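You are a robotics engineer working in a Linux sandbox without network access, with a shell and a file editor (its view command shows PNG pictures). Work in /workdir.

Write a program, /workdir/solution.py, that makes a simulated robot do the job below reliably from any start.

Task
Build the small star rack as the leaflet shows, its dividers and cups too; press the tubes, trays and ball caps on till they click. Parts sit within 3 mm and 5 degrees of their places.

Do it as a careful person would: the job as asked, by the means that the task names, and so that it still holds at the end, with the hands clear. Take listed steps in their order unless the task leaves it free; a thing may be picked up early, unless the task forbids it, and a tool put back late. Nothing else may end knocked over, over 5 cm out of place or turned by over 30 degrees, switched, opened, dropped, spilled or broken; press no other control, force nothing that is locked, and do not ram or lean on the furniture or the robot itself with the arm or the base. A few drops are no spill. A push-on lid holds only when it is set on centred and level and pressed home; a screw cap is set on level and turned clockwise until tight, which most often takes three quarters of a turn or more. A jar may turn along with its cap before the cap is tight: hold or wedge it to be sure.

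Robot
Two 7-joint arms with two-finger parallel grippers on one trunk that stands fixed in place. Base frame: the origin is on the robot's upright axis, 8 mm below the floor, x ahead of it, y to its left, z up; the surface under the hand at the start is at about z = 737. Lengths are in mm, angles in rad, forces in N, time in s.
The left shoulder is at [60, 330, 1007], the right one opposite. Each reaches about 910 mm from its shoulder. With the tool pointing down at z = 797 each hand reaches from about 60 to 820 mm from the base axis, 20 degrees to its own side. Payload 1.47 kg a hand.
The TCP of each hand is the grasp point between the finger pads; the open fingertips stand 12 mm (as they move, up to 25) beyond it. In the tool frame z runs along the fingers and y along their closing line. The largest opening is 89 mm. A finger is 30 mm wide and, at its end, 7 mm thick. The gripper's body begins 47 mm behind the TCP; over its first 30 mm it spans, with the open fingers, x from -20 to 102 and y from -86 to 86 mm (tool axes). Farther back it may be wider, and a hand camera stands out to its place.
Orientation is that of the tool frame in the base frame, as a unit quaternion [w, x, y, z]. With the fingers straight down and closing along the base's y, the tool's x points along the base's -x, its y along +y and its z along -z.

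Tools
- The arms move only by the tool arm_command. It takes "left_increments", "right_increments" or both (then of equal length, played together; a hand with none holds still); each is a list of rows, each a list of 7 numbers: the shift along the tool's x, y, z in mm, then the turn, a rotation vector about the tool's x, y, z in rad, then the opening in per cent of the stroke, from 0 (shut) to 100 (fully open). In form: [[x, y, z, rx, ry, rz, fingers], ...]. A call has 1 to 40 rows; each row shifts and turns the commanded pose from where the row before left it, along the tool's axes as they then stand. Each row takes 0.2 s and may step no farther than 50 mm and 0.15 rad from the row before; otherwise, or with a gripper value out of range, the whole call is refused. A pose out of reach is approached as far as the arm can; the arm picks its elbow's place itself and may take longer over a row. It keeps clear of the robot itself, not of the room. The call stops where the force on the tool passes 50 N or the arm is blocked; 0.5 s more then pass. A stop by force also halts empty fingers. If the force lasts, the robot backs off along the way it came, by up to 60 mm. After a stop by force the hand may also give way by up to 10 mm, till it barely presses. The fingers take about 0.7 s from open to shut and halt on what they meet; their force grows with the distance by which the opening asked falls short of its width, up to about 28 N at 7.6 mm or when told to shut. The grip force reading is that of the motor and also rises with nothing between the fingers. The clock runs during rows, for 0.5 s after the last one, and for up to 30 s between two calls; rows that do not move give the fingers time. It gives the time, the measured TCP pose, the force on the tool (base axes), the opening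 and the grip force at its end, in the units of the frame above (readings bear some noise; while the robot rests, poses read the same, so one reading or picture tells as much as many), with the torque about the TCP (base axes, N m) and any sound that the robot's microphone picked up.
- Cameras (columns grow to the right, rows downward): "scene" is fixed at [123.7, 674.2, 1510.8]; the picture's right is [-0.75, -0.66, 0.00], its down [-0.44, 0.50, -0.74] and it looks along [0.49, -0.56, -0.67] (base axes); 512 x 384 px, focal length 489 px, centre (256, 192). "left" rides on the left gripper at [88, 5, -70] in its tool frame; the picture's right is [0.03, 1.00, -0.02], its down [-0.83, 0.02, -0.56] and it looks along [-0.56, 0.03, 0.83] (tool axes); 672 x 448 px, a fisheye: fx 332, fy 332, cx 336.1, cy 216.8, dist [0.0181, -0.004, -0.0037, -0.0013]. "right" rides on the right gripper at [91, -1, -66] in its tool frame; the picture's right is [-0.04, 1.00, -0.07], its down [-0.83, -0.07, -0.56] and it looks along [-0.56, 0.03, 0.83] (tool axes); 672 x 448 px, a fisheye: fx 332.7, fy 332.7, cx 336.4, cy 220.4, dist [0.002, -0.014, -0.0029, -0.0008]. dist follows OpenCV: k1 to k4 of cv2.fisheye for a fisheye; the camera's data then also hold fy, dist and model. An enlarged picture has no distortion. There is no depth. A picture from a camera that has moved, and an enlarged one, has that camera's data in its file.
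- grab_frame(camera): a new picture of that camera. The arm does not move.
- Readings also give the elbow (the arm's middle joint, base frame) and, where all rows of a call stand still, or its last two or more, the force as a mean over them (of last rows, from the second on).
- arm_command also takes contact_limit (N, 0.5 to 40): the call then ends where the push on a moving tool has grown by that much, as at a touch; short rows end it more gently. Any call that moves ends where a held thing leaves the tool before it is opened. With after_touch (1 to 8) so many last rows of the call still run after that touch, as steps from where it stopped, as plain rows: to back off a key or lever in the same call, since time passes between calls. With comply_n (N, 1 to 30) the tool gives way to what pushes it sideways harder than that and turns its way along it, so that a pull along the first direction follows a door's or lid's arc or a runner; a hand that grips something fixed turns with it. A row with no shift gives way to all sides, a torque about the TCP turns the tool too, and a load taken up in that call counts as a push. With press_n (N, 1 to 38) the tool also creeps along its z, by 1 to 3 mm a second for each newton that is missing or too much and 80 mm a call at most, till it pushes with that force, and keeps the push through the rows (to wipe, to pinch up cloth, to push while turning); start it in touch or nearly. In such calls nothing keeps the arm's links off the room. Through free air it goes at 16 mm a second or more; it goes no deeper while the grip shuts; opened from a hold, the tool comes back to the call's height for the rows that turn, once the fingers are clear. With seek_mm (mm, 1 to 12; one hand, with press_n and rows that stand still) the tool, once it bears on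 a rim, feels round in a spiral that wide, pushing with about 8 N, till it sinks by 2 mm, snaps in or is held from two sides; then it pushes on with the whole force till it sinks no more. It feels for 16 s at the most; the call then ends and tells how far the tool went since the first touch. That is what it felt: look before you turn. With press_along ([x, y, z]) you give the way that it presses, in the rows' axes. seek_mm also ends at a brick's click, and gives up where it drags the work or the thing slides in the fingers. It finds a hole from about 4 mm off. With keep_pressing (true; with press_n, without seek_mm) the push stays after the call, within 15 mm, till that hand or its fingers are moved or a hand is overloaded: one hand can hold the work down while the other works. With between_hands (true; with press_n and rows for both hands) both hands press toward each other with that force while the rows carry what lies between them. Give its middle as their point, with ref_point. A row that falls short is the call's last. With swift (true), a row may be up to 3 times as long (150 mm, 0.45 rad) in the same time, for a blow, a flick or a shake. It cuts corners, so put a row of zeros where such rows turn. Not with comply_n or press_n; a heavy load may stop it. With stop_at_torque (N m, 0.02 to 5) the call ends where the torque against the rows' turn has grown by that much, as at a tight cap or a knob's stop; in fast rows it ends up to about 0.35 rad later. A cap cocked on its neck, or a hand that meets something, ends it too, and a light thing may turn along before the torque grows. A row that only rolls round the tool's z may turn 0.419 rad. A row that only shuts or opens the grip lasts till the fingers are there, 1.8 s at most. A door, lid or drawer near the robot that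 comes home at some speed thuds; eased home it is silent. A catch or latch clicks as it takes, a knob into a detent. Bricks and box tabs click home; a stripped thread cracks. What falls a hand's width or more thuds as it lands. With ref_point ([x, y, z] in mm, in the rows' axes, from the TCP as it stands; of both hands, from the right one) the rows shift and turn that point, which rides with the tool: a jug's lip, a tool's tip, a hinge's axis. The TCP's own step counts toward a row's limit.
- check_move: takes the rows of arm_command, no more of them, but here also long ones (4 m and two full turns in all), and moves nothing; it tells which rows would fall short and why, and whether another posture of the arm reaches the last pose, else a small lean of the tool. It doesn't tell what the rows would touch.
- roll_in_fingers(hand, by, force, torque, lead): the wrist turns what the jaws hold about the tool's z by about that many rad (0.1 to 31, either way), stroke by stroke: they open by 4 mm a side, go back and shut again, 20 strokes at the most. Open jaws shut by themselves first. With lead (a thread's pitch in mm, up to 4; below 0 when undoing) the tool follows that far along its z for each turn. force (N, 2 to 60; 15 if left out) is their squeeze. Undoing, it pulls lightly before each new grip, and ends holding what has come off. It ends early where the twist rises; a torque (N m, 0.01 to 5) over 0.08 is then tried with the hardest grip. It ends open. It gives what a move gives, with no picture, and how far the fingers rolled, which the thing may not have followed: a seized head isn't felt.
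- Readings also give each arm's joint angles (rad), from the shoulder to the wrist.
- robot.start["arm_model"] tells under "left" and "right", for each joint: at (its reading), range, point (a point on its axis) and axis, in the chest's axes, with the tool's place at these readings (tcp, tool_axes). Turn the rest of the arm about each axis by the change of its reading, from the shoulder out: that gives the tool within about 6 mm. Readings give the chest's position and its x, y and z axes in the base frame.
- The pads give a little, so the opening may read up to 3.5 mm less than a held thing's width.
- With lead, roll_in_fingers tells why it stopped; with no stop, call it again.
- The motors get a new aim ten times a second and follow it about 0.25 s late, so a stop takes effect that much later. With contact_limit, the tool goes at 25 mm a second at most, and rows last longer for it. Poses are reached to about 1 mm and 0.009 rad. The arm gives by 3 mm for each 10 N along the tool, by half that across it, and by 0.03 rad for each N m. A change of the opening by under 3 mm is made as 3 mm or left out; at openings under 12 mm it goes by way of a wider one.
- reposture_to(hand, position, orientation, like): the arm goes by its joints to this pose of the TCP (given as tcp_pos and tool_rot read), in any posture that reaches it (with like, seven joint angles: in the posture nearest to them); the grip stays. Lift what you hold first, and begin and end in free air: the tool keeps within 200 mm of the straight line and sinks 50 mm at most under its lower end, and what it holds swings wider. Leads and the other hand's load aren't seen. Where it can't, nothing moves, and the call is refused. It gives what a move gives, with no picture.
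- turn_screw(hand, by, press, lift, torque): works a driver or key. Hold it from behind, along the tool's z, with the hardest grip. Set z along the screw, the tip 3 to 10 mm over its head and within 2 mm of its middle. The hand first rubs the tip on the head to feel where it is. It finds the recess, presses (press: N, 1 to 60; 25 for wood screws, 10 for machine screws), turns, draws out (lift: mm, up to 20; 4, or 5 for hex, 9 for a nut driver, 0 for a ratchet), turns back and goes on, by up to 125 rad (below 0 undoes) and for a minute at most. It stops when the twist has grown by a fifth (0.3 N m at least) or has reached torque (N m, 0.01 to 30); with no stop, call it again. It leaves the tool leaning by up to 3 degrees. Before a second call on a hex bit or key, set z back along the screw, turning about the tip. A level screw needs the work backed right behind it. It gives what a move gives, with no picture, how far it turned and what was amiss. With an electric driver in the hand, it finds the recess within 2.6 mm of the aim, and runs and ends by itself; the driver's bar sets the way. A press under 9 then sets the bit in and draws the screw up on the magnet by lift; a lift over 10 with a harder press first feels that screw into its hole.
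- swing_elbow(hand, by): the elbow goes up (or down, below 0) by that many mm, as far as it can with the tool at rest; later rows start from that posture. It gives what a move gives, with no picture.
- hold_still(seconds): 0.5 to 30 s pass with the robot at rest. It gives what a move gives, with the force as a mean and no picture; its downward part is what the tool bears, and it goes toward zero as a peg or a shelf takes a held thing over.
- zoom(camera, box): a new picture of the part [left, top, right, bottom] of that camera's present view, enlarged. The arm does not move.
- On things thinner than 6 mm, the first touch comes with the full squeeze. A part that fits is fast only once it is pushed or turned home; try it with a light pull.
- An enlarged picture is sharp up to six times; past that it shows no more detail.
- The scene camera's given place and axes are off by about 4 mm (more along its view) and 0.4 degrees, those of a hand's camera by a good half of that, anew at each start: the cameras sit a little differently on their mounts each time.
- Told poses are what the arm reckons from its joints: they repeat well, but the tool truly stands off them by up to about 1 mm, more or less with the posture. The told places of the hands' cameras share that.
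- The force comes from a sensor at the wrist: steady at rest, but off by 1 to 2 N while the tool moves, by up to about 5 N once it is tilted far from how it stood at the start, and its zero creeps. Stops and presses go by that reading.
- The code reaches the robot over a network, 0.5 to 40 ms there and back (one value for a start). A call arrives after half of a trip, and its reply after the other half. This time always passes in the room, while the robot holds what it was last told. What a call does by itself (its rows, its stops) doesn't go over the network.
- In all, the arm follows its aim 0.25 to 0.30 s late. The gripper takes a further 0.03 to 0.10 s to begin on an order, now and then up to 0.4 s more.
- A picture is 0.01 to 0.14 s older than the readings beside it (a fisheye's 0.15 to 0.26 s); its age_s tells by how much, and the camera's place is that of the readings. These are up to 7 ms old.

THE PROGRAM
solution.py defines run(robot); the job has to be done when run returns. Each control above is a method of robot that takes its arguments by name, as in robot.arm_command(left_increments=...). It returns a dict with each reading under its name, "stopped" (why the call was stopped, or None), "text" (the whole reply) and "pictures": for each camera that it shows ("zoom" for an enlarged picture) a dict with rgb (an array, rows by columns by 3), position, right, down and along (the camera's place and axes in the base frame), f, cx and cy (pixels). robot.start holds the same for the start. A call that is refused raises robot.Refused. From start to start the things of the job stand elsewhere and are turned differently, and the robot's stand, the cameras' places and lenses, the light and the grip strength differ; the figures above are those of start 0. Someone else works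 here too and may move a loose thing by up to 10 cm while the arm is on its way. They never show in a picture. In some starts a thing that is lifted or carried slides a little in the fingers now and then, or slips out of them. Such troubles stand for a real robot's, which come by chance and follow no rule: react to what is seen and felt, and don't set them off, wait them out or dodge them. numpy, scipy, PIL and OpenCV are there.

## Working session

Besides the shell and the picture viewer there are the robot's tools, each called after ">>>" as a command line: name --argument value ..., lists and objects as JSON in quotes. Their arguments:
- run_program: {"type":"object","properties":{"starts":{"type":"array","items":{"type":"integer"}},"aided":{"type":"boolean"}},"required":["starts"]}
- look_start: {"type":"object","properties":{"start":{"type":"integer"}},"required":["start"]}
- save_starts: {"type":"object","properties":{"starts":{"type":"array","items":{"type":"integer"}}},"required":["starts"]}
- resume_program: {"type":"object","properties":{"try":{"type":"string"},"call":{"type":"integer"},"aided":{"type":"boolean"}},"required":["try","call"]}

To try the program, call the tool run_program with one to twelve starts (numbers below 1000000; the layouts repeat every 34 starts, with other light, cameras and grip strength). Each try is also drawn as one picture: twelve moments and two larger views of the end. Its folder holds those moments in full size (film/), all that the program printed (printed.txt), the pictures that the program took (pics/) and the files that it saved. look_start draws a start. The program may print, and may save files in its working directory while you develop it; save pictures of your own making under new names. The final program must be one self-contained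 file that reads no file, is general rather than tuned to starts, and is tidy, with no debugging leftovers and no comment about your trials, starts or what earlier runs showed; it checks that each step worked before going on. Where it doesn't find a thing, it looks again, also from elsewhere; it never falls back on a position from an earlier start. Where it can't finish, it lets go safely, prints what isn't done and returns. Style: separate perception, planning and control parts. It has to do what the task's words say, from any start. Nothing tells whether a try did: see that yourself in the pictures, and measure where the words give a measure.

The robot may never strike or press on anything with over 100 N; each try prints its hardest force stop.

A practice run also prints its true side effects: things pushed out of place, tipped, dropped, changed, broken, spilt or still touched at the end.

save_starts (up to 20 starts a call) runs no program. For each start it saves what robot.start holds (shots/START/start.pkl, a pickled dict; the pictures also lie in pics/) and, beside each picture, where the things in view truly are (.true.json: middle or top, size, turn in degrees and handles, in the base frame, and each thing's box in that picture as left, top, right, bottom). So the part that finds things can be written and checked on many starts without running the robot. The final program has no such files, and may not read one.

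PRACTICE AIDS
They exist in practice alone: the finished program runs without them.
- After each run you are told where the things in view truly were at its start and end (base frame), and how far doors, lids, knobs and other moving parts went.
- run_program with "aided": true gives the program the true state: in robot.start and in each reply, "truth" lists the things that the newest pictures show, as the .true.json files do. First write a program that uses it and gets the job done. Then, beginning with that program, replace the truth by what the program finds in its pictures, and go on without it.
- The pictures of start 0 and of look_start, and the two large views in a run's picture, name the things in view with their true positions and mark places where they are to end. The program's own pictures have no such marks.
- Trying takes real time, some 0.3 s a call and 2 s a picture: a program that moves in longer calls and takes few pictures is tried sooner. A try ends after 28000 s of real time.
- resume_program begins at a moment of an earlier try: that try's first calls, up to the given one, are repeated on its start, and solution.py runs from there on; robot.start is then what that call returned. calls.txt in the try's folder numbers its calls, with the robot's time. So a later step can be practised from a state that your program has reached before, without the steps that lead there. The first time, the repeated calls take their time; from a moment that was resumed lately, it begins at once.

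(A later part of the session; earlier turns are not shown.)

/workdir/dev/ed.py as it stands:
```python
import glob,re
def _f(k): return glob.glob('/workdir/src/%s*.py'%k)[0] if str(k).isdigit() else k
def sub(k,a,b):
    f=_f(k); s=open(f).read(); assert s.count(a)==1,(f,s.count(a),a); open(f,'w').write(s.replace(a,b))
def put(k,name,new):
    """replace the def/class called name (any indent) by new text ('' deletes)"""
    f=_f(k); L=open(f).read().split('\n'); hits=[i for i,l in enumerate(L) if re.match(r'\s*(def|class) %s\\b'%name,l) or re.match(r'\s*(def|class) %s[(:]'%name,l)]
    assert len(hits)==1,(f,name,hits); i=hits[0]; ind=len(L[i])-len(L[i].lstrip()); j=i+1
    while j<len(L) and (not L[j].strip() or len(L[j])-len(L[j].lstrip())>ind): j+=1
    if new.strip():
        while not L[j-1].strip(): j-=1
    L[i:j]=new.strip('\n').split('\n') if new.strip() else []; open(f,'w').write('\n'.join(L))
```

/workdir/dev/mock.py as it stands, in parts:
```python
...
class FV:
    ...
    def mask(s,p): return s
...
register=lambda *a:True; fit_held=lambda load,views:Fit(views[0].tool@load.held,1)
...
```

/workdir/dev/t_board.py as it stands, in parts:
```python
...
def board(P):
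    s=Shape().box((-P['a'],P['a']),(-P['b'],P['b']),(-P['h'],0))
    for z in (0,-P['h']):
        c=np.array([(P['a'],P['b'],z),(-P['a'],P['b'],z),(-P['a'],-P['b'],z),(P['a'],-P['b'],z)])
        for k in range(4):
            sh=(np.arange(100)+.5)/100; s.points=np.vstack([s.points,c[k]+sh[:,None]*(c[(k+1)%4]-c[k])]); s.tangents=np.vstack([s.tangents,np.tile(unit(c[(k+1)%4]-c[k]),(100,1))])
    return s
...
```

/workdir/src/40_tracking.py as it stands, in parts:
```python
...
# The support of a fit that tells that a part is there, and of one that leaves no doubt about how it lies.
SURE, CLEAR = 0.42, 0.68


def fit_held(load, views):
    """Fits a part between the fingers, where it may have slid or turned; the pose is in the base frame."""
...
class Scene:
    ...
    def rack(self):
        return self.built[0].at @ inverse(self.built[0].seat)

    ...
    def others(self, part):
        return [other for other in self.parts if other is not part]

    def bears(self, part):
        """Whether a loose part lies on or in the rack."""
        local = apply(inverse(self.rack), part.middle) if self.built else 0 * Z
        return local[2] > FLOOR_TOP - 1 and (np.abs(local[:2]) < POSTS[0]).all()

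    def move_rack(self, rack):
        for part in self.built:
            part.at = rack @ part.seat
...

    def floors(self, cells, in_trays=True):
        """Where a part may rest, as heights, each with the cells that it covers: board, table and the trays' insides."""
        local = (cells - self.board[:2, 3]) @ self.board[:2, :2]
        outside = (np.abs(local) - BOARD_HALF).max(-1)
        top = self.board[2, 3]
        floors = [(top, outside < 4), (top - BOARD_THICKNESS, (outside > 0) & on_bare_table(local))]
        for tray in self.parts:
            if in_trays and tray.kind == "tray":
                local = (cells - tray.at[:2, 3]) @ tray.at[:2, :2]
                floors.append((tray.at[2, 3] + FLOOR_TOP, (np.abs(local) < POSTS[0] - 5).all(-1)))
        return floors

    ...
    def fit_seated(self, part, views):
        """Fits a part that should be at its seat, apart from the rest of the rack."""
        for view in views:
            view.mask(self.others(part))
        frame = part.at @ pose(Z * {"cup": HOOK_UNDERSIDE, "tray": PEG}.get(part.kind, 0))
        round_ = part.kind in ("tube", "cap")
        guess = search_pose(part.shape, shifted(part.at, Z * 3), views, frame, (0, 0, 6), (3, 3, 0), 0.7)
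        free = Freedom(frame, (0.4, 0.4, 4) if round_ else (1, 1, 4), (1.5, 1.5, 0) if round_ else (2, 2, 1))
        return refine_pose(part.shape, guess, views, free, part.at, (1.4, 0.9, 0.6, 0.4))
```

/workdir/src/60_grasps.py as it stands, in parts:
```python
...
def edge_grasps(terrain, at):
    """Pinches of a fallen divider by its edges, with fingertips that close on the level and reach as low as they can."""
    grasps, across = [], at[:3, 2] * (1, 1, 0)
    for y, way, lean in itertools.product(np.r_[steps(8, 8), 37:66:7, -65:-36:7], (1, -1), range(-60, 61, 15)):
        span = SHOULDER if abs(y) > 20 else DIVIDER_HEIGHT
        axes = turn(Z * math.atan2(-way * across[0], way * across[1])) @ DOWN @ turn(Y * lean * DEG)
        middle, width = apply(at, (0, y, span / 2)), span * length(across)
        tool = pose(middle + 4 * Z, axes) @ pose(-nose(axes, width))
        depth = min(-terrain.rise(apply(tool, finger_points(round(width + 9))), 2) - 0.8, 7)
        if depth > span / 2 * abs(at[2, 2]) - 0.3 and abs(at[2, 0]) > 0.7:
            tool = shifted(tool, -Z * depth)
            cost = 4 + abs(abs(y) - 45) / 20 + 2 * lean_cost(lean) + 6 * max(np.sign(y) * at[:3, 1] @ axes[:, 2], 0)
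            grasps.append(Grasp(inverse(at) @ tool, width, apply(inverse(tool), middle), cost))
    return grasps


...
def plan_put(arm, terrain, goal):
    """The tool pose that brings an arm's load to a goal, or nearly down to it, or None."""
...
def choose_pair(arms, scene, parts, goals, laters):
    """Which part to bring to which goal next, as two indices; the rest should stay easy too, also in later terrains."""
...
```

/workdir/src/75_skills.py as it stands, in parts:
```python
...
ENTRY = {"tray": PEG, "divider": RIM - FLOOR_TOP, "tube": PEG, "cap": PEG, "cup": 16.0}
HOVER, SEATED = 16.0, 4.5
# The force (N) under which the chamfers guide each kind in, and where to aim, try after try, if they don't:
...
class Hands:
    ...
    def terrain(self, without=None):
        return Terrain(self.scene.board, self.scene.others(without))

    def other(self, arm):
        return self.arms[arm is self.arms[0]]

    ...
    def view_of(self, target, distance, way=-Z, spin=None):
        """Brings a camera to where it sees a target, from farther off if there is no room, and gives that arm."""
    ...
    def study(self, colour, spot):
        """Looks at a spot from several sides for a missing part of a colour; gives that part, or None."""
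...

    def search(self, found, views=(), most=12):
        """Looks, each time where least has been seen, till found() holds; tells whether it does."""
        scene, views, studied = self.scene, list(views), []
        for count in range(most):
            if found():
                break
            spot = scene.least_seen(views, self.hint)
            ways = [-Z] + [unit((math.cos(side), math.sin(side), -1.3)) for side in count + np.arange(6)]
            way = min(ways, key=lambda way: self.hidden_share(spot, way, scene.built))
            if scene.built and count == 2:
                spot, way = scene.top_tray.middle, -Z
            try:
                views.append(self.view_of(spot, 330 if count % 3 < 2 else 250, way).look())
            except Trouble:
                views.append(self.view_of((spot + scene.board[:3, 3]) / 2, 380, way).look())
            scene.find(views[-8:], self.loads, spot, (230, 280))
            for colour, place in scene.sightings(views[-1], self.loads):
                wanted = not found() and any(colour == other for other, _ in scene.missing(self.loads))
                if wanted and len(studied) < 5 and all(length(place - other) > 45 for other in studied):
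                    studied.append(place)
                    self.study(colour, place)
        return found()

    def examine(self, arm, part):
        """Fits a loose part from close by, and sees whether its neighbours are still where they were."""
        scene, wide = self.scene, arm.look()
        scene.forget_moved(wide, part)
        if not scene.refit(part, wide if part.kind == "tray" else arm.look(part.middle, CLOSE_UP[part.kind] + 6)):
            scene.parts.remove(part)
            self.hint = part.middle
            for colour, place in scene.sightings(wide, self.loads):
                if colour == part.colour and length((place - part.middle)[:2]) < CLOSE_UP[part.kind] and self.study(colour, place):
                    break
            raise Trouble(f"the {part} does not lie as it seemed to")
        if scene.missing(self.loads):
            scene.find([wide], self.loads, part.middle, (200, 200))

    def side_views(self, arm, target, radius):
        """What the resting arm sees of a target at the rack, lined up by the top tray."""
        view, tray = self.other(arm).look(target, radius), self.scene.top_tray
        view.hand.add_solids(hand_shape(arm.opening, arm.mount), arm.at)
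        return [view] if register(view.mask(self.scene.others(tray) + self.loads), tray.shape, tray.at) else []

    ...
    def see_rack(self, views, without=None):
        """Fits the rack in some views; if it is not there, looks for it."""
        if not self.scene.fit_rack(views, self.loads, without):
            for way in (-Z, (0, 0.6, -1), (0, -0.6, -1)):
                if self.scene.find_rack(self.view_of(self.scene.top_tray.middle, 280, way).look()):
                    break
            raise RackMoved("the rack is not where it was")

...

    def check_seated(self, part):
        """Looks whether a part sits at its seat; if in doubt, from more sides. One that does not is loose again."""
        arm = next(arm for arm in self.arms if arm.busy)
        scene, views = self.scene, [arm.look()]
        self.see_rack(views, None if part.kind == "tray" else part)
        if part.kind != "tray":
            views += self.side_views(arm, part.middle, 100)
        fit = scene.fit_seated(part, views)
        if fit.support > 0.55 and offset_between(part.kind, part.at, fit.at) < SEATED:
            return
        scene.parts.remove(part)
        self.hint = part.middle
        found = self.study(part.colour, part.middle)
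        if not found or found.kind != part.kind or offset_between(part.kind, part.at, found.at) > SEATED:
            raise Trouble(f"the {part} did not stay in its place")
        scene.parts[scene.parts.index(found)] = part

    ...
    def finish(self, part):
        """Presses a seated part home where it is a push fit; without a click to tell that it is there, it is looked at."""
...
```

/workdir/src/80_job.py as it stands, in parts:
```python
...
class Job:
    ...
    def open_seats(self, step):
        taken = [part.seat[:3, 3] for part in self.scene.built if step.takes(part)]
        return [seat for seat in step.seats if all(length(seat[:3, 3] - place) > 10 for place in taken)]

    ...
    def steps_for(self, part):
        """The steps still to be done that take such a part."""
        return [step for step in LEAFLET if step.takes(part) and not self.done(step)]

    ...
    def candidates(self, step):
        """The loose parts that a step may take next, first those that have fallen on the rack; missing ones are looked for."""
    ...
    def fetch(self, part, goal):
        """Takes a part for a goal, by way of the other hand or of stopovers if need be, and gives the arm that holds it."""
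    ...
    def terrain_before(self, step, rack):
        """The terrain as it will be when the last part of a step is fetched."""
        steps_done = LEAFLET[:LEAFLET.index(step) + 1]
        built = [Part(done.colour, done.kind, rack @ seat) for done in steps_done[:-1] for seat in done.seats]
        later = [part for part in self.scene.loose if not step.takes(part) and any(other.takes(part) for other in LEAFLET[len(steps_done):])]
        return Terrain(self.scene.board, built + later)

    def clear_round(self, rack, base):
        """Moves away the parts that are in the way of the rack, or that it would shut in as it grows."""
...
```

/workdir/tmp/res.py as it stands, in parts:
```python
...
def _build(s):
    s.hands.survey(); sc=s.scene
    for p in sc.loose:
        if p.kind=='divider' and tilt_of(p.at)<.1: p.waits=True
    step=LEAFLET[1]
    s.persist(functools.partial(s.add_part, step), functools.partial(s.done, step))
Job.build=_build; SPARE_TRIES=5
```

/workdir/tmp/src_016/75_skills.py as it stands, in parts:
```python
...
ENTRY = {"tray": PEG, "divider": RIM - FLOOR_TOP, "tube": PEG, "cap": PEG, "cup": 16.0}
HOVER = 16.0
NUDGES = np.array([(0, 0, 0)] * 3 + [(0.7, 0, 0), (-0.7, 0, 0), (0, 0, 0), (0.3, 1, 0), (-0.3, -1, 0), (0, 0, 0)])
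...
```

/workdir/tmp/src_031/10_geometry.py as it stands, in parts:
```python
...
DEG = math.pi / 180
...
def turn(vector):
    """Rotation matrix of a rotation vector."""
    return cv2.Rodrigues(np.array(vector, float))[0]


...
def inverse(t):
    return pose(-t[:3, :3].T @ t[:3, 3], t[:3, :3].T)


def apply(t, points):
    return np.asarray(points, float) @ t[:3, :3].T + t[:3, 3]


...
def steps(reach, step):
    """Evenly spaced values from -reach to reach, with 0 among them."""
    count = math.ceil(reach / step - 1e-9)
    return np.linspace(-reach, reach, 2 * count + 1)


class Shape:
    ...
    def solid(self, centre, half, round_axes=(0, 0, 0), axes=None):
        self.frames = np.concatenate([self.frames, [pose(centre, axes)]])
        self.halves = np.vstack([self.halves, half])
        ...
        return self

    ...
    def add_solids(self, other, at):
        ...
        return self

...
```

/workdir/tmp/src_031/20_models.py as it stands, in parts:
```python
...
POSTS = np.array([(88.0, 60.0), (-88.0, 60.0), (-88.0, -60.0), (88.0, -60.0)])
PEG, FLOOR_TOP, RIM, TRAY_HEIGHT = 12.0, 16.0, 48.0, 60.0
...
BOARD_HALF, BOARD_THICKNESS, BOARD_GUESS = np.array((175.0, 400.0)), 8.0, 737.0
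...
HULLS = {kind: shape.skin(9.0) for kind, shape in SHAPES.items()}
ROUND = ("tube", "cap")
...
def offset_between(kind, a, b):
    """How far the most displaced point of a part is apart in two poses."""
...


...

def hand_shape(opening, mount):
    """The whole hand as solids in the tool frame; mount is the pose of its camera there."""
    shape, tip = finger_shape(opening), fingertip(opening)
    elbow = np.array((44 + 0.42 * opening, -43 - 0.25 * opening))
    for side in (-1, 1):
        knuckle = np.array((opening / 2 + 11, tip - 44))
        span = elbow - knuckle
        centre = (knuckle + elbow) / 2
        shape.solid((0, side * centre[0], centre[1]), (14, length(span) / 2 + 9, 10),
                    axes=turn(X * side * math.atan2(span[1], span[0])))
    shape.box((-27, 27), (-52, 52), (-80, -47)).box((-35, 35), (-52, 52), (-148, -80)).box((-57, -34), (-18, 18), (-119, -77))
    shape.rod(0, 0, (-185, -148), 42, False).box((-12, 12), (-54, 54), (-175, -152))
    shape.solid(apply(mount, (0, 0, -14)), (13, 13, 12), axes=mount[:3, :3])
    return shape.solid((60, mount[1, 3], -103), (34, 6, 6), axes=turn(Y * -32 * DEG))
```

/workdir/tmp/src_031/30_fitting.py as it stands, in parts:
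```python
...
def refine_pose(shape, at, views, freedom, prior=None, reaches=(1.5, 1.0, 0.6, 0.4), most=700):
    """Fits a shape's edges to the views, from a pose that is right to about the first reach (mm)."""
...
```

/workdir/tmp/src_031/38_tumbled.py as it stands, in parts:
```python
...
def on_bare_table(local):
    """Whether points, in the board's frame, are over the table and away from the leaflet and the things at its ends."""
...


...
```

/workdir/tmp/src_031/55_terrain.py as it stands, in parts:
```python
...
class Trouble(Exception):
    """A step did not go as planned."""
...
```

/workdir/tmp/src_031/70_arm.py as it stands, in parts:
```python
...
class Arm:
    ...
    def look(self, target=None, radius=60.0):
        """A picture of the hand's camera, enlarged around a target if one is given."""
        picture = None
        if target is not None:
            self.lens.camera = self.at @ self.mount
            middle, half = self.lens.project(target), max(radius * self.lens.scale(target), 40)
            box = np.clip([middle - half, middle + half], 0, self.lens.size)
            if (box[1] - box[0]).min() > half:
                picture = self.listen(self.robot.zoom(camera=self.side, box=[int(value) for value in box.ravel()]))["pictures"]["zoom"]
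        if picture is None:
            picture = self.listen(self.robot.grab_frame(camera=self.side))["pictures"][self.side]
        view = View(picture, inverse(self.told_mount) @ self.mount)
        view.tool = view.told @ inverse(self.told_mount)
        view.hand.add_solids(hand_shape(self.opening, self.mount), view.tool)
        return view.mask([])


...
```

```bash
cd /workdir && cat src/35_finding.py; sed -n '1,49p;88,130p' src/38_tumbled.py
```

```text
# ======================================================================================
# PERCEPTION: finding the board and the parts in pictures from above
# ======================================================================================

def trust(view, points, pixels):
    """How much a view counts at each point: most from nearby and from straight above."""
    way = view.eye - points
    return sample(view.open_pixels(), pixels) * (np.maximum(way[..., 2], 0) * 300 / np.sum(way * way, -1)) ** 2


LIGHT_AND_HUES = np.array([(1, 1, 1), (7, -7, 0), (0, 7, -7)]).T / 3


def find_board(views):
    """The board's pose, from the rim of its top, all round which the colour changes in the same way."""
    xs, ys = np.arange(100, 940, 4.0), np.arange(-740, 740, 4.0)
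    points = grid(xs, ys, [BOARD_GUESS]).reshape(len(xs), len(ys), 3)
    rise, total = 0.0, 0.03
    for view in views:
        pixels = view.project(points)
        weight = cv2.erode(trust(view, points, pixels), np.ones((5, 5)))[..., None]
        colours = cv2.GaussianBlur(np.log(sample(view.tones, pixels)) @ LIGHT_AND_HUES, (0, 0), 1)
        slope = np.concatenate(np.gradient(colours, axis=(0, 1)), -1)
        rise, total = rise + weight * slope / (length(slope)[..., None] + 0.015), total + weight
    rise = cv2.GaussianBlur((rise / total).astype(np.float32), (0, 0), 1)
    rim, inward, yaws = BOARD.points[::2], np.cross(Z, BOARD.tangents[::2]), steps(16, 1) * DEG
    rows, columns = slice(55, 155), slice(120, 250)
    scores = np.zeros((len(yaws), *points[rows, columns].shape))
    for score, yaw in zip(scores, yaws):
        for (i, j, _), (a, b, _) in zip(np.rint(rim @ turn(Z * yaw).T / 4).astype(int), inward @ turn(Z * yaw).T):
            window = np.roll(rise, (-i, -j), (0, 1))[rows, columns]
            score += a * window[..., :3] + b * window[..., 3:]
    scores, best = length(scores), Fit(None)
    for k, i, j in sorted(np.argwhere(scores == ndimage.maximum_filter(scores, 7)), key=lambda peak: -scores[tuple(peak)])[:6]:
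        at = level_pose(*points[rows, columns][i, j], yaws[k])
        at = search_pose(BOARD, at, views, at, (6, 6, 16), (0, 0, 0.8), 2.0)
        fit = refine_pose(BOARD, at, views, Freedom(at, [4, 4, 4], [0, 0, 1]), reaches=(4, 3, 2, 1.5))
        best = fit if fit.support > best.support + 0.08 else best
    return best


HUES = {"purple": (-25, 24), "pink": (24, 75), "orange": (82, 163), "yellow": (165, 205)}
CUES = ["purple", "pink", "orange", "yellow", "blue", "white"]
CELL, LAYER = 2.0, 4.0
TIPPED = turn(Y * 90 * DEG)

# The ways that each kind may rest on a floor, its middle over the origin, and after what turn each looks the same.
RESTS = {
    "tray": [(pose(), 180)],
    "tube": [(pose(), 0), (pose((-35, 0, TUBE_RADIUS), TIPPED), 180)],
    "cap": [(pose(), 0), (pose((-14, 0, 8.3), turn(Y * 83 * DEG)), 360)],
    "divider": [(pose(), 180), (pose((-18, 0, 1.55), TIPPED), 360)],
    "cup": [(pose(), 180), (pose((-23, 0, 19), TIPPED), 360), (pose((0, 23, 28), turn(X * 90 * DEG)), 360)],
}
# Points of each kind that show its colour from most sides.
PROBES = {
    "tray": np.vstack([grid([-88, 88], [-60, -30, 0, 30, 60], [42]), grid([-50, 0, 50], [-60, 60], [42]), grid([-60, 60], [-35, 35], [14])]),
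    "tube": np.vstack([Shape().ring(0, 0, 69.5, 6.8, 8).points, grid([0], [0], [5, 20, 35, 50, 62])]),
    "cap": np.vstack([Shape().ring(0, 0, BALL_HEIGHT, 7, 6).points, Shape().ring(0, 0, 3, 5.5, 4).points, grid([0], [0], [10, 24])]),
    "divider": np.vstack([grid([0], [-53, -35, 0, 35, 53], [4, 26]), grid([0], [-10, 10], [39])]),
    "cup": np.vstack([grid([-16, 16], [-24, 0, 24], [4, 42]), grid([0], [-26, 26], [42])]),
}


class Part:
    """A part of the kit. Once it is in the rack, seat is its pose on the base tray; it is home when that is checked."""

    def __init__(self, colour, kind, at):
        self.colour, self.kind, self.at, self.shape = colour, kind, at, SHAPES[kind]
        self.seat, self.home, self.examined, self.studied, self.waits = None, False, False, False, False

    def __str__(self):
        return f"{self.colour} {self.kind}"

    @property
    def middle(self):
        return apply(self.at, PROBES[self.kind].mean(0))


def colour_cues(view, board):
    """For each pixel, how much it looks like each colour of the kit; colours are taken against the board's."""
    logs = np.log(cv2.GaussianBlur(view.rgb.astype(np.float32), (0, 0), 0.9) + 6)
    points = apply(board, grid(steps(170, 6), steps(395, 6), [0]))
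    pixels = view.project(points)
    weights = trust(view, points, pixels)
    if not weights.any():
        return None
    wood = sample(logs, pixels[weights > 0.15 * weights.max()])
    reference = np.median(wood, 0)
    for _ in range(3):
        off = (wood - reference).std(1)
        reference = np.median(wood[off <= 1.2 * np.median(off)], 0)
    red, green, blue = np.moveaxis(logs - reference, -1, 0)
    hue, chroma = np.arctan2(red - green, blue - green) / DEG, np.hypot(red - green, blue - green)
    cues = {name: np.clip(((high - low) / 2 - np.abs(wrap(hue - (low + high) / 2, 360))) / 6 + 0.7, 0, 1)
            * np.clip((chroma - 0.12) / (0.55 if name in ("yellow", "orange") else 0.25), 0, 1) for name, (low, high) in HUES.items()}
    cues["blue"] = np.clip((blue - red - 0.5) / 0.35, 0, 1) * np.clip((green - red - 0.08) / 0.15, 0, 1)
    cues["white"] = (np.clip((1.12 * blue - 0.68 * red - 0.08 * green - 0.06) / 0.28, 0, 1) * (1 - cues["blue"])
                     * np.clip((0.1 + green - red) / 0.08, 0, 1) * np.clip((green + 0.6) / 0.3, 0, 1))
    return np.stack([cues[name] for name in CUES], -1).astype(np.float32)


class Overhead:
    """Colour cues of several views, brought together in level layers over a window of the table."""

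    def __init__(self, views, board, middle, half):
        self.board, self.layers = board, {}
        self.cues = [(view, cues) for view in views for cues in [colour_cues(view, board)] if cues is not None]
        self.xs, self.ys = (np.arange(m - h, m + h, CELL) for m, h in zip(middle, half))
        self.cells = grid(self.xs, self.ys).reshape(len(self.xs), len(self.ys), 2)

    def layer(self, height):
        """The mean cues at about a height: colours by rows by columns."""
        level = round((height - self.board[2, 3]) / LAYER)
        if level not in self.layers:
            size = self.cells.shape[1::-1]
            xs, ys = (cv2.resize(self.cells[..., k], (size[0] // 5, size[1] // 5)) for k in (0, 1))
            points = np.dstack([xs, ys, np.full_like(xs, self.board[2, 3] + level * LAYER)])
            total, weights = 0.0, 0.02
            for view, cues in self.cues:
                pixels = view.project(points).astype(np.float32)
                weight = cv2.resize(trust(view, points, pixels).astype(np.float32), size)[..., None]
                pixels = cv2.resize(pixels, size)
                seen = np.dstack([cv2.remap(np.ascontiguousarray(half), pixels, None, cv2.INTER_LINEAR) for half in np.dsplit(cues, 2)])
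                total, weights = total + weight * seen, weights + weight
            self.layers[level] = np.ascontiguousarray(np.moveaxis(total / weights, -1, 0))
        return self.layers[level]

    def mean_cue(self, colour, points):
        """For each cell, the mean cue at these points, taken from that cell."""
        total = np.zeros(self.cells.shape[:2], np.float32)
        rows, columns = total.shape
        for x, y, z in points:
            i, j = round(x / CELL), round(y / CELL)
            total[max(-i, 0):rows - max(i, 0), max(-j, 0):columns - max(j, 0)] += \
                self.layer(z)[CUES.index(colour), max(i, 0):rows + min(i, 0), max(j, 0):columns + min(j, 0)]
        return total / len(points)

    def propose(self, colour, kind, floors, count):
        """The likeliest poses of a kind on some floors, each a height with the cells where it is the floor."""
        found = []
        for (rest, period), (height, where) in itertools.product(RESTS[kind], floors):
            inside = apply(shifted(rest, Z * height), PROBES[kind])
            half = np.abs(inside[:, :2]).max(0) + (20 if kind == "tray" else 10)
            around = np.array(rounded_rectangle(*half, half.min() * 0.6, Z * inside[:, 2].mean()))[::2 if period == 0 else 1]
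            yaws = np.arange(0, max(period, 1), min(30, 280 / half.max())) * DEG
            best, which = np.full(self.cells.shape[:2], -1.0, np.float32), np.zeros(self.cells.shape[:2], int)
            for k, yaw in enumerate(yaws):
                score = self.mean_cue(colour, inside @ turn(Z * yaw).T) - 0.7 * self.mean_cue(colour, around @ turn(Z * yaw).T)
                which[score > best] = k
                best = np.maximum(best, score)
            peaks = (best == ndimage.maximum_filter(best, 2 * round(min(half.min(), 25) / CELL / 1.3) + 1)) & (best > 0.12) & where
            found += [(best[i, j], level_pose(*self.cells[i, j], height, yaws[which[i, j]]) @ rest)
                      for i, j in sorted(np.argwhere(peaks), key=lambda cell: -best[tuple(cell)])[:count]]
        return sorted(found, key=lambda pair: -pair[0])

def best_views(views, point, count=4):
    weights = [float(trust(view, point, view.project(point))) for view in views]
    return [views[k] for k in np.argsort(weights)[::-1][:count] if weights[k] > 0.12 * max(weights)]


def spun(at, centre, yaw):
    """A pose turned about the upright through a point."""
    return level_pose(*centre, yaw) @ shifted(at, -centre)


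def fit_resting(kind, at, views, reach, turned=True):
    """Fits a part that rests on a floor near a guess; with turned, also the ways round that look much the same."""
    shape, middle = SHAPES[kind], apply(at, PROBES[kind].mean(0))
    upright = tilt_of(at) < 0.3
    round_ = upright and kind in ("tube", "cap")
    ways = {"tray": 2, "cup": 2, "cap": 1 if upright else 6}.get(kind, 1) if turned else 1
    slack = 0 if round_ else {"tray": 4, "divider": 6, "cup": 12, "tube": 10, "cap": 30}[kind]
    step = max(0.6, 1.1 / max(view.scale(middle) for view in views))
    fits = []
    for way in range(ways):
        guess = search_pose(shape, spun(at, middle, 2 * math.pi * way / ways), views, pose(middle), (reach, reach, 0), (0, 0, slack),
                            step * (1.6 if kind == "tray" else 1))
        if kind == "tray":
            guess = search_pose(shape, guess, views, pose(middle), (2, 2, 6), (4, 4, 0), 1.6 * step)
        free = Freedom(pose(middle), (3, 3, 3 if kind == "tray" else 0.5), (2, 2, 2) if kind == "tray" else (0.2, 0.2, slack))
        fits.append(refine_pose(shape, guess, views, free, reaches=(2 * step, 1.2 * step, 0.7 * step), most=400))
    return max(fits, key=lambda fit: fit.support)


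def clashes(part, others):
    """Whether a part would fill room that another one takes."""
    return any(length(part.middle - other.middle) < 200
               and (other.shape.distance(apply(inverse(other.at) @ part.at, PROBES[part.kind])) < 0.5).mean() > 0.15 for other in others)


def colour_share(overhead, part, colour):
    """How much of a colour the views show on a part."""
    points = apply(part.at, PROBES[part.kind])
    total, weights = 0.0, 1e-6
    for view, cues in overhead.cues:
        pixels = view.project(points)
        weight = trust(view, points, pixels) * ~view.blockers.hides(points, view.eye)
        total, weights = total + weight @ sample(cues[..., CUES.index(colour)], pixels), weights + weight.sum()
    return total / weights


def find_parts(overhead, colour, kind, count, known, floors):
    """Up to so many parts of one colour and kind that are not known yet."""
    views, rated = [view.mask(known) for view, _ in overhead.cues], []
    for score, at in overhead.propose(colour, kind, floors, 2 * count + 3):
        part = Part(colour, kind, at)
        near = best_views(views, part.middle)
        if not near or clashes(part, known) or (kind == "tray" and any(merit > 1.2 for merit, _ in rated)):
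            continue
        fit = fit_resting(kind, at, near, 6)
        part.at, share = fit.at, colour_share(overhead, Part(colour, kind, fit.at), colour)
        usual = tilt_of(fit.at) < 0.3 or kind == "cap"
        if fit.support > 0.38 and fit.count > 40 and share > 0.35:
            outside = (np.abs(apply(inverse(overhead.board), part.middle)[:2]) - BOARD_HALF).max()
            doubt = 0.2 * (len(near) < 2) + 0.2 * np.clip(outside / 60, 0, 1) * (kind != "tray")
            rated.append((fit.support + 0.5 * score + 0.3 * share + 0.15 * usual - doubt, part))
    found = []
    for _, part in sorted(rated, key=lambda pair: -pair[0]):
        if len(found) < count and not clashes(part, known + found):
            found.append(part)
    return found


# ======================================================================================
# PERCEPTION: parts that have fallen, and may lie or lean in any way
# ======================================================================================

FAR = 1e4
LEAST_AREA = {"cap": 150, "tube": 250, "divider": 250, "cup": 700, "tray": 4000}


def depth_map(view, parts):
    """For each pixel, how far away the nearest of some parts is."""
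    depth = np.full(view.size[::-1], FAR, np.float32)
    for part in parts:
        points = apply(part.at, SKINS[part.kind])
        pixels = view.project(points)
        inside = view.holds(pixels)
        columns, rows = np.rint(pixels[inside]).astype(int).T
        np.minimum.at(depth, (rows, columns), length(points[inside] - view.eye).astype(np.float32))
    return cv2.erode(depth, np.ones((3, 3)))


class Silhouette:
    """For each pixel of a view a vote: 1 for a colour that no known part accounts for, -1 for another colour."""

    def __init__(self, view, board, colour, known):
        self.view, self.board, self.depth = view.mask(known), board, depth_map(view, known)
        alike = cv2.erode(depth_map(view, [part for part in known if part.colour == colour]), np.ones((5, 5))) < FAR
        cues = colour_cues(view, board)
        votes = 0 if cues is None else np.minimum(3 * cues[..., CUES.index(colour)] - 1, 1)
        self.votes = (votes * view.open_pixels() * ~alike).astype(np.float32)

    def votes_on(self, points):
        pixels = self.view.project(points)
        in_front = length(points - self.view.eye) < sample(self.depth, pixels, cv2.INTER_NEAREST) + 4
        return sample(self.votes, pixels) * in_front * self.view.holds(pixels)

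    def patches(self, least):
        """Where the colour covers at least so many square mm of the table or the trays; the largest patch comes first."""
        labels, count = ndimage.label(cv2.morphologyEx(self.votes, cv2.MORPH_OPEN, np.ones((3, 3))) > 0.2)
        found = []
        for (rows, columns) in ndimage.value_indices(labels, ignore_value=0).values():
            rays = self.view.rays(np.c_[columns, rows])
            reach = np.minimum(self.depth[rows, columns], (self.view.eye[2] - self.board[2, 3]) / np.maximum(-rays[:, 2], 1e-3))
            spot = np.median(self.view.eye + (reach[:, None] - 10) * rays, 0)
            area = np.sum((reach / self.view.focal[0]) ** 2)
            if area > least and on_bare_table(apply(inverse(self.board), spot)):
                found.append((area, spot))
        return [spot for _, spot in sorted(found, key=lambda pair: -pair[0])]


def climb(score, poses, radius):
    """Improves each of many poses by random steps that grow smaller; gives the poses, the best first."""
    random, rows = np.random.default_rng(0), np.arange(len(poses))
    for size in np.geomspace(3 + radius / 10, 0.7, 16):
        moves = np.tile(np.eye(4), (len(poses), 14, 1, 1))
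        moves[:, 1:8, :3, 3] = random.normal(0, size, (len(poses), 7, 3))
        moves[:, 6:, :3, :3] = Rotation.from_rotvec(random.normal(0, size / radius, (8 * len(poses), 3))).as_matrix().reshape(-1, 8, 3, 3)
        tries = poses[:, None] @ moves
        poses = tries[rows, score(tries.reshape(-1, 4, 4)).reshape(len(poses), -1).argmax(1)]
    return poses[np.argsort(-score(poses))]


def fit_tumbled(kind, silhouettes, spot):
    """Fits a part in any attitude near a spot: first into its silhouettes, then to the edges of the same views."""
    views, shape, hull = [silhouette.view for silhouette in silhouettes], SHAPES[kind], HULLS[kind]
    points = np.random.default_rng(0).permutation(SKINS[kind])[:140]
    middle, radius = points.mean(0), length(hull - hull.mean(0)).max()
    cells = spot + grid(*[np.linspace(-1, 1, 41) * (radius + 35)] * 3).reshape(41, 41, 41, 3)
    filled = ndimage.gaussian_filter(np.maximum(agreement(silhouettes, cells), 0), 1)
    if filled.max() < 0.15:
        return Fit(pose(spot))
    labels = ndimage.label(filled > 0.6 * filled.max())[0]
    centre = cells[labels == labels.flat[filled.argmax()]].mean(0)

    def score(poses):
        return agreement(silhouettes, apply_each(poses, points - middle)).mean(1)

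    poses = np.array([pose(centre, swing(Z, up)) for up in sphere_of_directions(150)])
    poses = (poses[:, None] @ spins(1 if kind in ROUND else 16)).reshape(-1, 4, 4)
    guesses = []
    for at in climb(score, poses[np.argsort(-score(poses))[:40 if kind in ROUND else 120]], radius) @ pose(-middle):
        if len(guesses) < 14 and all(offset_between(kind, at, other) > 0.25 * radius for other in guesses):
            guesses.append(at)
    fits = [refine_pose(shape, at, views, Freedom(at @ pose(middle), (3, 3, 3), (8, 8, 8 * (kind not in ROUND))), None, (3, 2, 1.4, 0.9), 250)
            for at in guesses]
    merits = [fit.support for fit in fits] + 0.5 * score(np.array([fit.at for fit in fits]) @ pose(middle))
    return fits[merits.argmax()]
```

```bash
cd /workdir && W=150 ./lg 32 19 272 286 all | grep -v refit; W=150 ./lg 32 19 303 317 all | grep "go\|open";  W=150 ./lg 32 19 327 340 all | grep "go\|open"; grep -h -A12 "divider.*w\(30\|43\|4[0-9]\|2[0-9]\) " runs/031_start*/log.txt | grep "opening 0\|left the tool\|HAND_OVER" | cut -c1-80 | head -20; ls runs/032_start19/film | head -20
```

```text
 272.5 #52 go r 5 [518.5 -133.4 845.7] tilt 0 spin -94 err [-0.1 0.1 -0.4] r[-0.1 -0.1 -0.2] q3 0.1
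 272.5 #54 pick? purple divider [527 -69 742.] right grasp 0 w30 lean 0 slant 0.00 cost 3.4
 274.6 #55 go r 1 [518.6 -133.3 845.8] tilt 0 spin -94 err [0.3 0.3 -0.3] r[-0.1 -0.1 -0.3] q3 0.1
 278.8 #56 feel r 5.0 left 0.0 off [0.2 0.2 -0.3] r[-0.2 0 0.3] F [-0.2 0.3 0.]
 279.9 #57 feel r 3.0 left 4.2 off [0.3 0.2 4.2] r[-0.2 0 0.3] F [-0.1 0.3 0.4]
 281.0 #58 opening 0 -> 0.0 F [1.7 -1.5 4.9]
 282.4 #59 opening 38.99996044178013 -> 38.7 F [0.1 0.5 0.3]
 282.4 #59 RECOVER the purple divider is not in the right hand
 285.0 #60 go r 9 [518.5 -133.5 845.3] tilt 0 spin -94 err [0.2 0.1 0.2] r[-0.1 0.1 0.2] q3 0.1
 285.0 #60 == STEP 2 purple divider cpu 15
 285.0 #60 SEARCH
 303.1 #73 go r 8 [514.4 -132.5 845.9] tilt 0 spin 79 err [0 -0.5 -0.2] r[0 0.2 -0.1] q3 -0.1
 306.1 #76 go r 1 [513.7 -132.5 846.] tilt 0 spin 79 err [0.2 -0.2 -0.1] r[0 0.2 0.1] q3 -0.1
 312.5 #79 opening 0 -> 30.0 F [0.4 0.5 2.2]
 316.7 #82 go r 5 [513.4 -131.6 845.5] tilt 0 spin 79 err [0.2 0.4 0.1] r[0 0.2 -0.2] q3 -0.1
 329.5 #94 go r 1 [482.9 13.1 845.7] tilt 0 spin 83 err [1 -0.1 -0.4] r[-0.2 0 0.1] q3 -0.0
 335.7 #97 opening 0 -> 30.0 F [-0.4 0.7 1.9]
 339.5 #99 go r 8 [482.2 12.8 846.4] tilt 0 spin 83 err [0.3 -0.4 0.2] r[-0.2 0 0.1] q3 -0.0
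00_0s.png
01_22s.png
02_63s.png
03_82s.png
04_103s.png
05_129s.png
06_162s.png
07_210s.png
08_251s.png
09_298s.png
10_376s.png
11_433s.png
```

```bash
cd /workdir && python - <<'EOF'
import sys; sys.path.insert(0,'dev')
from ed import *
sub(60,'np.r_[steps(8, 8), 37:66:7, -65:-36:7]','np.r_[steps(8, 8), 37:59:7, -58:-36:7]')
sub(20,'def hand_shape(opening, mount):','def hand_shape(opening, mount=None):')
sub(20,'"""The whole hand as solids in the tool frame; mount is the pose of its camera there."""','"""The hand as solids in the tool frame; with the pose of its camera there, that camera too."""')
sub(20,'''    shape.solid(apply(mount, (0, 0, -14)), (13, 13, 12), axes=mount[:3, :3])
    return shape.solid((60, mount[1, 3], -103), (34, 6, 6), axes=turn(Y * -32 * DEG))
''','''    if mount is not None:
        shape.solid(apply(mount, (0, 0, -14)), (13, 13, 12), axes=mount[:3, :3])
        shape.solid((60, mount[1, 3], -103), (34, 6, 6), axes=turn(Y * -32 * DEG))
    return shape
''')
sub(70,'view.hand.add_solids(hand_shape(self.opening, self.mount), view.tool)','view.hand.add_solids(hand_shape(self.opening), view.tool)')
sub(35,'''-pair[0])

def best_views''','''-pair[0])


def best_views''')
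put(40,'bears','''    def bears(self, part):
        """Whether a loose part lies on or in the rack."""
        if not self.built:
            return False
        hull = apply(inverse(self.rack) @ part.at, HULLS[part.kind])
        return hull[:, 2].min() > PEG and (np.abs(hull.mean(0)[:2]) < POSTS[0] + 30).all()
''')
put(40,'floors','''    def floors(self, cells, in_trays=True):
        """Where a part may rest, as heights, each with the cells that it covers: board, table and the trays' insides."""
        trays = [(tray.at[2, 3] + FLOOR_TOP, (np.abs((cells - tray.at[:2, 3]) @ tray.at[:2, :2]) < POSTS[0] - 5).all(-1))
                 for tray in self.parts if in_trays and tray.kind == "tray"]
        local, top = (cells - self.board[:2, 3]) @ self.board[:2, :2], self.board[2, 3]
        outside, bare = (np.abs(local) - BOARD_HALF).max(-1), ~np.any([covers for _, covers in trays], 0)
        return [(top, bare & (outside < 4)), (top - BOARD_THICKNESS, bare & (outside > 0) & on_bare_table(local))] + trays
''')
sub(40,'''        return refine_pose(part.shape, guess, views, free, part.at, (1.4, 0.9, 0.6, 0.4))

''','''        return refine_pose(part.shape, guess, views, free, part.at, (1.4, 0.9, 0.6, 0.4))

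    def is_seated(self, part, views):
        fit = self.fit_seated(part, views)
        return fit.support > 0.55 and offset_between(part.kind, part.at, fit.at) < SEATED

''')
sub(40,'''round_ = part.kind in ("tube", "cap")''','''round_ = part.kind in ROUND''')
sub(35,'''kind in ("tube", "cap")''','''kind in ROUND''')
sub(40,'''SURE, CLEAR = 0.42, 0.68
''','''SURE, CLEAR = 0.42, 0.68
# How far (mm) any point of a part may seem to be from its place in the rack, with the errors of the pictures.
SEATED = 4.5
''')
sub(75,'HOVER, SEATED = 16.0, 4.5','HOVER = 16.0')
put(75,'side_views','''    def lined_up(self, view):
        """A list with the view, shifted so that the top tray stands where it is known to; empty if that tray is not seen."""
        tray = self.scene.top_tray
        return [view] if register(view.mask(self.scene.others(tray) + self.loads), tray.shape, tray.at) else []

    def side_views(self, arm, target, radius):
        """What the resting arm sees of a target at the rack."""
        view = self.other(arm).look(target, radius)
        view.hand.add_solids(hand_shape(arm.opening, arm.mount), arm.at)
        return self.lined_up(view)
''')
put(75,'check_seated','''    def check_seated(self, part):
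        """Looks whether a part sits at its seat; if in doubt, from more sides. One that does not is loose again."""
        arm = next(arm for arm in self.arms if arm.busy)
        scene, views = self.scene, [arm.look()]
        self.see_rack(views, None if part.kind == "tray" else part)
        if part.kind != "tray":
            views += self.side_views(arm, part.middle, 100)
        if scene.is_seated(part, views):
            return
        ways = [side * scene.rack[:3, 0] - 1.3 * Z for side in (1, -1)]
        if not scene.is_seated(part, [view for way in ways for view in self.lined_up(self.view_of(part.middle, 220, way).look())]):
            self.lose(part)
            raise Trouble(f"the {part} did not stay in its place")
''')
sub(75,'''    def search(self, found''','''    def lose(self, part):
        """Gives up what is known of a part, and studies its spot afresh."""
        self.scene.parts.remove(part)
        self.hint = part.middle
        self.study(part.colour, part.middle)

    def search(self, found''')
sub(80,'''            scene.parts.remove(part)
            hands.hint = part.middle
            hands.study(part.colour, part.middle)
''','''            hands.lose(part)
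''')
put(80,'add_part','''    def bring_part(self, step):
        """Brings a loose part to an open seat of a step, unless one has fallen into such a seat, and gives it."""
        scene, hands = self.scene, self.hands
        if step.kind == "tube" and len(self.open_seats(step)) == len(step.seats):
            self.clear_round(scene.rack, None)
        parts, seats = self.candidates(step), self.open_seats(step)
        for part, seat in itertools.product(parts, seats):
            if offset_between(part.kind, scene.rack @ seat, part.at) < SEATED:
                part.at, part.seat = scene.rack @ seat, seat
                return part
        laters = [self.terrain_before(later, scene.rack) for later in self.steps_for(parts[0])[1:]]
        i, j = choose_pair(hands.arms, scene, parts, [scene.rack @ seat for seat in seats], laters)
        hands.seat(self.fetch(parts[i], scene.rack @ seats[j]), seats[j])
        return parts[i]

    def add_part(self, step):
        """Builds one more part of a step in: the one that is half done or in a hand, or else a loose one."""
        scene, hands = self.scene, self.hands
        holder = next((arm for arm in hands.arms if arm.load), None)
        if holder:
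            hands.seat(holder, min(self.open_seats(step), key=lambda seat: plan_put(holder, hands.terrain(), scene.rack @ seat) is None))
            return
        part = next((part for part in scene.built if not part.home), None) or self.bring_part(step)
        if not part.home:
            hands.finish(part)
''')
EOF
sed -i 's/hand_shape(m\[.opening.\],m\[.mount.\])/hand_shape(m["opening"])/' dev/dv.py
./mk; export OMP_NUM_THREADS=1; (O=c.png python dev/t_reach.py 6 divider 31:15 31:16 31:17 31:18 31:19 > tmp/o2 2>&1) & python dev/mock.py -d 0.05 31:1 31:12 31:15 31:39; wait; cat tmp/o2
```

```text
31:1 137s Rcap DROP[   9 -152   15] <purple divider is not in left hand.> H DROP[ 190 -130    8] <white tube is not in right hand.> DROP[111  11   8] <blue tube is not in right hand.> Rtub M V Rtub Rcap Rcap OK
31:12 36s OK
31:15 91s Rcap Rcap Rcap OK
31:39 70s Rcap Rcap OK
divider {'RVH': 4, 'H': 21, 'RWRVH': 3, 'RWH': 2}
```

```bash
cd /workdir && python - <<'EOF'
import sys; sys.path.insert(0,'dev')
from ed import *
sub(75,'arm = next(arm for arm in self.arms if arm.busy)','arm = max(self.arms, key=lambda arm: arm.busy)')
EOF
./mk; rm -rf tmp/src_033; cp -r src tmp/src_033; python -m pyflakes solution.py 2>&1 | head
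```

```text
python3.13: No module named pyflakes
```

>>> run_program --starts '[34,36,38,40,41,42,43,44,45,47,48,53]'

```text
start 34: the simulator could not run this start; take another

start 36: the simulator could not run this start; take another

start 38: the simulator could not run this start; take another

start 40: the simulator could not run this start; take another

start 41: the simulator could not run this start; take another

start 42: the simulator could not run this start; take another

start 43: the simulator could not run this start; take another

start 44: the simulator could not run this start; take another

start 45: the simulator could not run this start; take another

start 47: the simulator could not run this start; take another

start 48: the simulator could not run this start; take another

start 53: the simulator could not run this start; take another
```

```bash
cd /workdir; ls runs | tail -14; ls runs/033* 2>/dev/null | head; df -h /workdir /tmp | cat; du -sh runs; free -m; ps aux --sort=-rss | head -5 | cut -c1-150
```

```text
031_start7
032_start19
033_start34
033_start36
033_start38
033_start40
033_start41
033_start42
033_start43
033_start44
033_start45
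033_start47
033_start48
033_start53
runs/033_start34:
log.txt
pics
printed.txt
solution.py
v0005.jpg
v0008.jpg
v0011.jpg
v0014.jpg
v0018.jpg
Filesystem      Size  Used Avail Use% Mounted on
/dev/vda        252G  6.3G   75G   8% /
/dev/vda        252G  6.3G   75G   8% /
4.8G	runs
               total        used        free      shared  buff/cache   available
Mem:            3984         352        3642          13         222        3632
Swap:              0           0           0
USER       PID %CPU %MEM    VSZ   RSS TTY      STAT START   TIME COMMAND
root         1  0.4  0.3  66280 14196 ?        S<Ll 07:05   1:46 /process_api --firecracker-init --addr 0.0.0.0:2024 --max-ws-buffer-size 32768 --bloc
agent    11123  0.0  0.1   7112  4220 ?        R    14:30   0:00 ps aux --sort=-rss
agent    11125  0.0  0.0   7696  3384 ?        S    14:30   0:00 cut -c1-150
```

```bash
cd /workdir && for d in runs/033*; do echo "$d $(stat -c %y $d/log.txt | cut -c12-19) $(tail -1 $d/log.txt | cut -c1-70) | $(tail -1 $d/printed.txt | cut -c1-100)"; done; dmesg 2>/dev/null | tail -5; ./st 33 | cut -c1-700
```

```text
runs/033_start34 14:29:16   41.7 #28  pick? pink tray [633. -16. 781.] right grasp 10 w3 lean 0  | 
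runs/033_start36 14:29:40   84.5 #55  pick? white cap [633. 102. 749.] left grasp 0 w21 lean 0 s | 
runs/033_start38 14:28:41   34.6 #27  pick? pink tray [537. -94. 775.] right grasp 10 w3 lean 2  | 
runs/033_start40 14:28:33   40.1 #27  pick? pink tray [589.   1. 772.] right grasp 10 w3 lean 0  | 
runs/033_start41 14:29:08   44.6 #30  pick? white cap [ 334. -232.  748.] right grasp 0 w21 lean | 
runs/033_start42 14:29:00   43.1 #28  pick? pink tray [602. -36. 774.] right grasp 10 w3 lean 0  | 
runs/033_start43 14:28:32   43.6 #28  pick? pink tray [619.  32. 777.] right grasp 10 w3 lean 1  | 
runs/033_start44 14:29:06   46.8 #31  pick? pink tray [550. -23. 779.] right grasp 10 w3 lean 0  | 
runs/033_start45 14:29:21   40.3 #27  pick? white cap [466. 186. 738.] right grasp 0 w30 lean 3  | 
runs/033_start47 14:27:45   40.0 #27  pick? pink tray [600.  28. 770.] right grasp 10 w3 lean 0  | 
runs/033_start48 14:29:28   41.5 #28  pick? white cap [646. -86. 736.] right grasp 1 w30 lean 7  | 
runs/033_start53 13:56:06   80.1 #53    go l 10 [345.6 345.2 941. ] tilt 25 spin -90 err [-0.4 - | 
34 u 1tr:
36 u 1tr:(Rcap)
38  1tr:(Rcap)
40 u 1tr:
41 u 1tr:(Rcap)
42 u 1tr:
43 u 1tr:
44 u 1tr:
45 u 1tr:(Rcap)
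47 u 1tr:
48 u 1tr:(Rcap)
53 uu
```

```bash
cd /workdir && cat src/50_kinematics.py | sed -n '1,200p' && grep -n "def apply_each" -A4 src/10_geometry.py
```

```text
# ======================================================================================
# PLANNING: what an arm can reach
# ======================================================================================

DOWN = np.diag([-1.0, 1.0, -1.0])
JOINT_GIVE = np.array([0.6, 0.6, 1.15, 1.15, 1.15, 1.45, 1.45]) * 1e-6  # rad for each N mm
# The forearm bulges to its left, and the robot may let the wrist and the elbow sway outward by this much.
BULGE, SWAY = 35.0, (24.0, 110.0)


def tool_axes(way, spin):
    """Axes of a tool that points along a way; with the way straight down, spin 0 has its camera toward the robot."""
    return swing(-Z, unit(way)) @ turn(Z * spin) @ DOWN


def spin_of(tool):
    return yaw_of(swing(tool[:3, 2], -Z) @ tool[:3, :3] @ DOWN)


def many_turns(axis, angles):
    cross = np.cross(np.eye(3), axis)
    return np.eye(3) + np.sin(angles)[:, None, None] * cross + (1 - np.cos(angles))[:, None, None] * (cross @ cross)


class Chain:
    """An arm's joints. It is solved for many poses at once, always in the posture with the elbow on top."""

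    def __init__(self, start, side):
        model = start["arm_model"][side]
        chest = pose(start["chest position"], np.transpose(start["chest axes"]))
        self.points = apply(chest, model["point"])
        self.axes = unit(np.array(model["axis"]) @ chest[:3, :3].T)
        self.zero, self.limits = np.array(model["at"]), np.array(model["range"])
        self.tool = chest @ pose(model["tcp"], np.transpose(model["tool_axes"]))
        self.shoulder = self.points[0]
        self.span = length(self.points[3] - self.points[1]) + length(self.points[4] - self.points[3])
        self.handed = -np.sign(self.axes[0, 2])

    def forward(self, joints):
        """Tool poses, and a point on the axis and the axis of each joint."""
        motion = np.tile(np.eye(4), (len(joints), 1, 1))
        points, axes = np.empty((2, len(joints), 7, 3))
        for k, (point, axis) in enumerate(zip(self.points, self.axes)):
            points[:, k], axes[:, k] = motion[:, :3, :3] @ point + motion[:, :3, 3], motion[:, :3, :3] @ axis
            step = np.tile(np.eye(4), (len(joints), 1, 1))
            step[:, :3, :3] = many_turns(axis, joints[:, k] - self.zero[k])
            step[:, :3, 3] = point - step[:, :3, :3] @ point
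            motion = motion @ step
        return motion @ self.tool, points, axes

    def bearing(self, tools):
        """Direction from the shoulder to the flange, seen from above."""
        way = tools[..., :3, 3] - 150 * tools[..., :3, 2] - self.shoulder
        return np.arctan2(way[..., 1], way[..., 0])

    def solve(self, tools):
        """Joint angles for tool poses, and by how much (about in mm) they miss them."""
        joints = np.tile([0, 0.3, 0, 1.8, 0, 1.2, 0], (len(tools), 1))
        joints[:, 0] = -self.handed * self.bearing(tools)
        free = np.array([1, 1, 0, 1, 1, 1, 1])
        for round_ in range(24):
            reached, points, axes = self.forward(joints)
            if round_ < 2:
                across, along = (np.sum(tools[:, :3, 0] * reached[:, :3, k], 1) for k in (1, 0))
                joints[:, 6] += np.arctan2(across, along) * np.sum(axes[:, 6] * reached[:, :3, 2], 1)
                continue
            twist = Rotation.from_matrix(tools[:, :3, :3] @ reached[:, :3, :3].transpose(0, 2, 1)).as_rotvec()
            miss = np.hstack([tools[:, :3, 3] - reached[:, :3, 3], 250 * twist])
            slopes = np.concatenate([np.cross(axes, reached[:, None, :3, 3] - points), 250 * axes], 2) * free[:, None]
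            normal = slopes @ slopes.transpose(0, 2, 1) + 15.0 ** 2 * np.eye(7)
            change = np.linalg.solve(normal, slopes @ miss[..., None])[..., 0]
            joints += change / np.maximum(np.abs(change).max(1, keepdims=True) / 0.4, 1)
            joints[:, 3] = np.maximum(joints[:, 3], 0.5)
        joints[:, 6] = wrap(joints[:, 6])
        return joints, length(miss)

    def strain(self, tools, counted=7):
        """For each tool pose a cost that is infinite out of reach, points along the wrist and the forearm, and the joints."""
        joints, miss = self.solve(tools)
        _, points, axes = self.forward(joints)
        stretch = length(points[:, 4] - self.shoulder) / self.span
        room = np.minimum(joints - self.limits[:, 0], self.limits[:, 1] - joints)[:, :counted].min(1)
        cost = (np.maximum(stretch - 0.86, 0) / 0.08) ** 2 + (np.maximum(0.42 - stretch, 0) / 0.05) ** 2
        cost += (np.maximum(0.6 - room, 0) / 0.35) ** 2 + (joints[:, 4] / 1.2) ** 2 + (np.maximum(joints[:, 5] - 1.9, 0) / 0.4) ** 2
        cost += (np.maximum(0.55 - joints[:, 5], 0) / 0.25) ** 2
        cost[(miss > 1) | (stretch > 0.98) | (room < 0.12) | (joints[:, 5] < 0.15) | (np.abs(joints[:, 4]) > 2)] = np.inf
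        wrist, elbow, left = points[:, 4], points[:, 3], axes[:, 5]
        links = [tools[:, :3, 3] - 245 * tools[:, :3, 2]]
        for share in (0, 0.25, 0.5, 0.75):
            sway = np.sign(self.shoulder[1]) * np.interp(share, (0, 1), SWAY)
            links += [wrist + share * (elbow - wrist) + aside * left for aside in (min(sway, 0), max(sway, 0) + BULGE)]
        return cost, np.stack(links, 1), joints

    def give(self, joints, force):
        """The shift and the turn by which the tool gives way to a force on it."""
        tool, points, axes = (result[0] for result in self.forward(joints[None]))
        slopes = np.hstack([np.cross(axes, tool[:3, 3] - points), axes])
        along = tool[:3, 2] * (tool[:3, 2] @ force)
        return (JOINT_GIVE * (slopes[:, :3] @ force)) @ slopes + np.r_[0.15 * force + 0.2 * along, 0, 0, 0]

    def winding(self, tool, last_joint):
        """The tool's spin, counted so that it changes without a jump over the last joint's whole range."""
        guess = self.bearing(tool) + self.handed * last_joint + math.pi
        return guess + wrap(spin_of(tool) - guess)


54:def apply_each(poses, points):
55-    """The points as each of many poses places them: poses by points by 3."""
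56-    return points @ poses[:, :3, :3].transpose(0, 2, 1) + poses[:, None, :3, 3]
57-
58-
```

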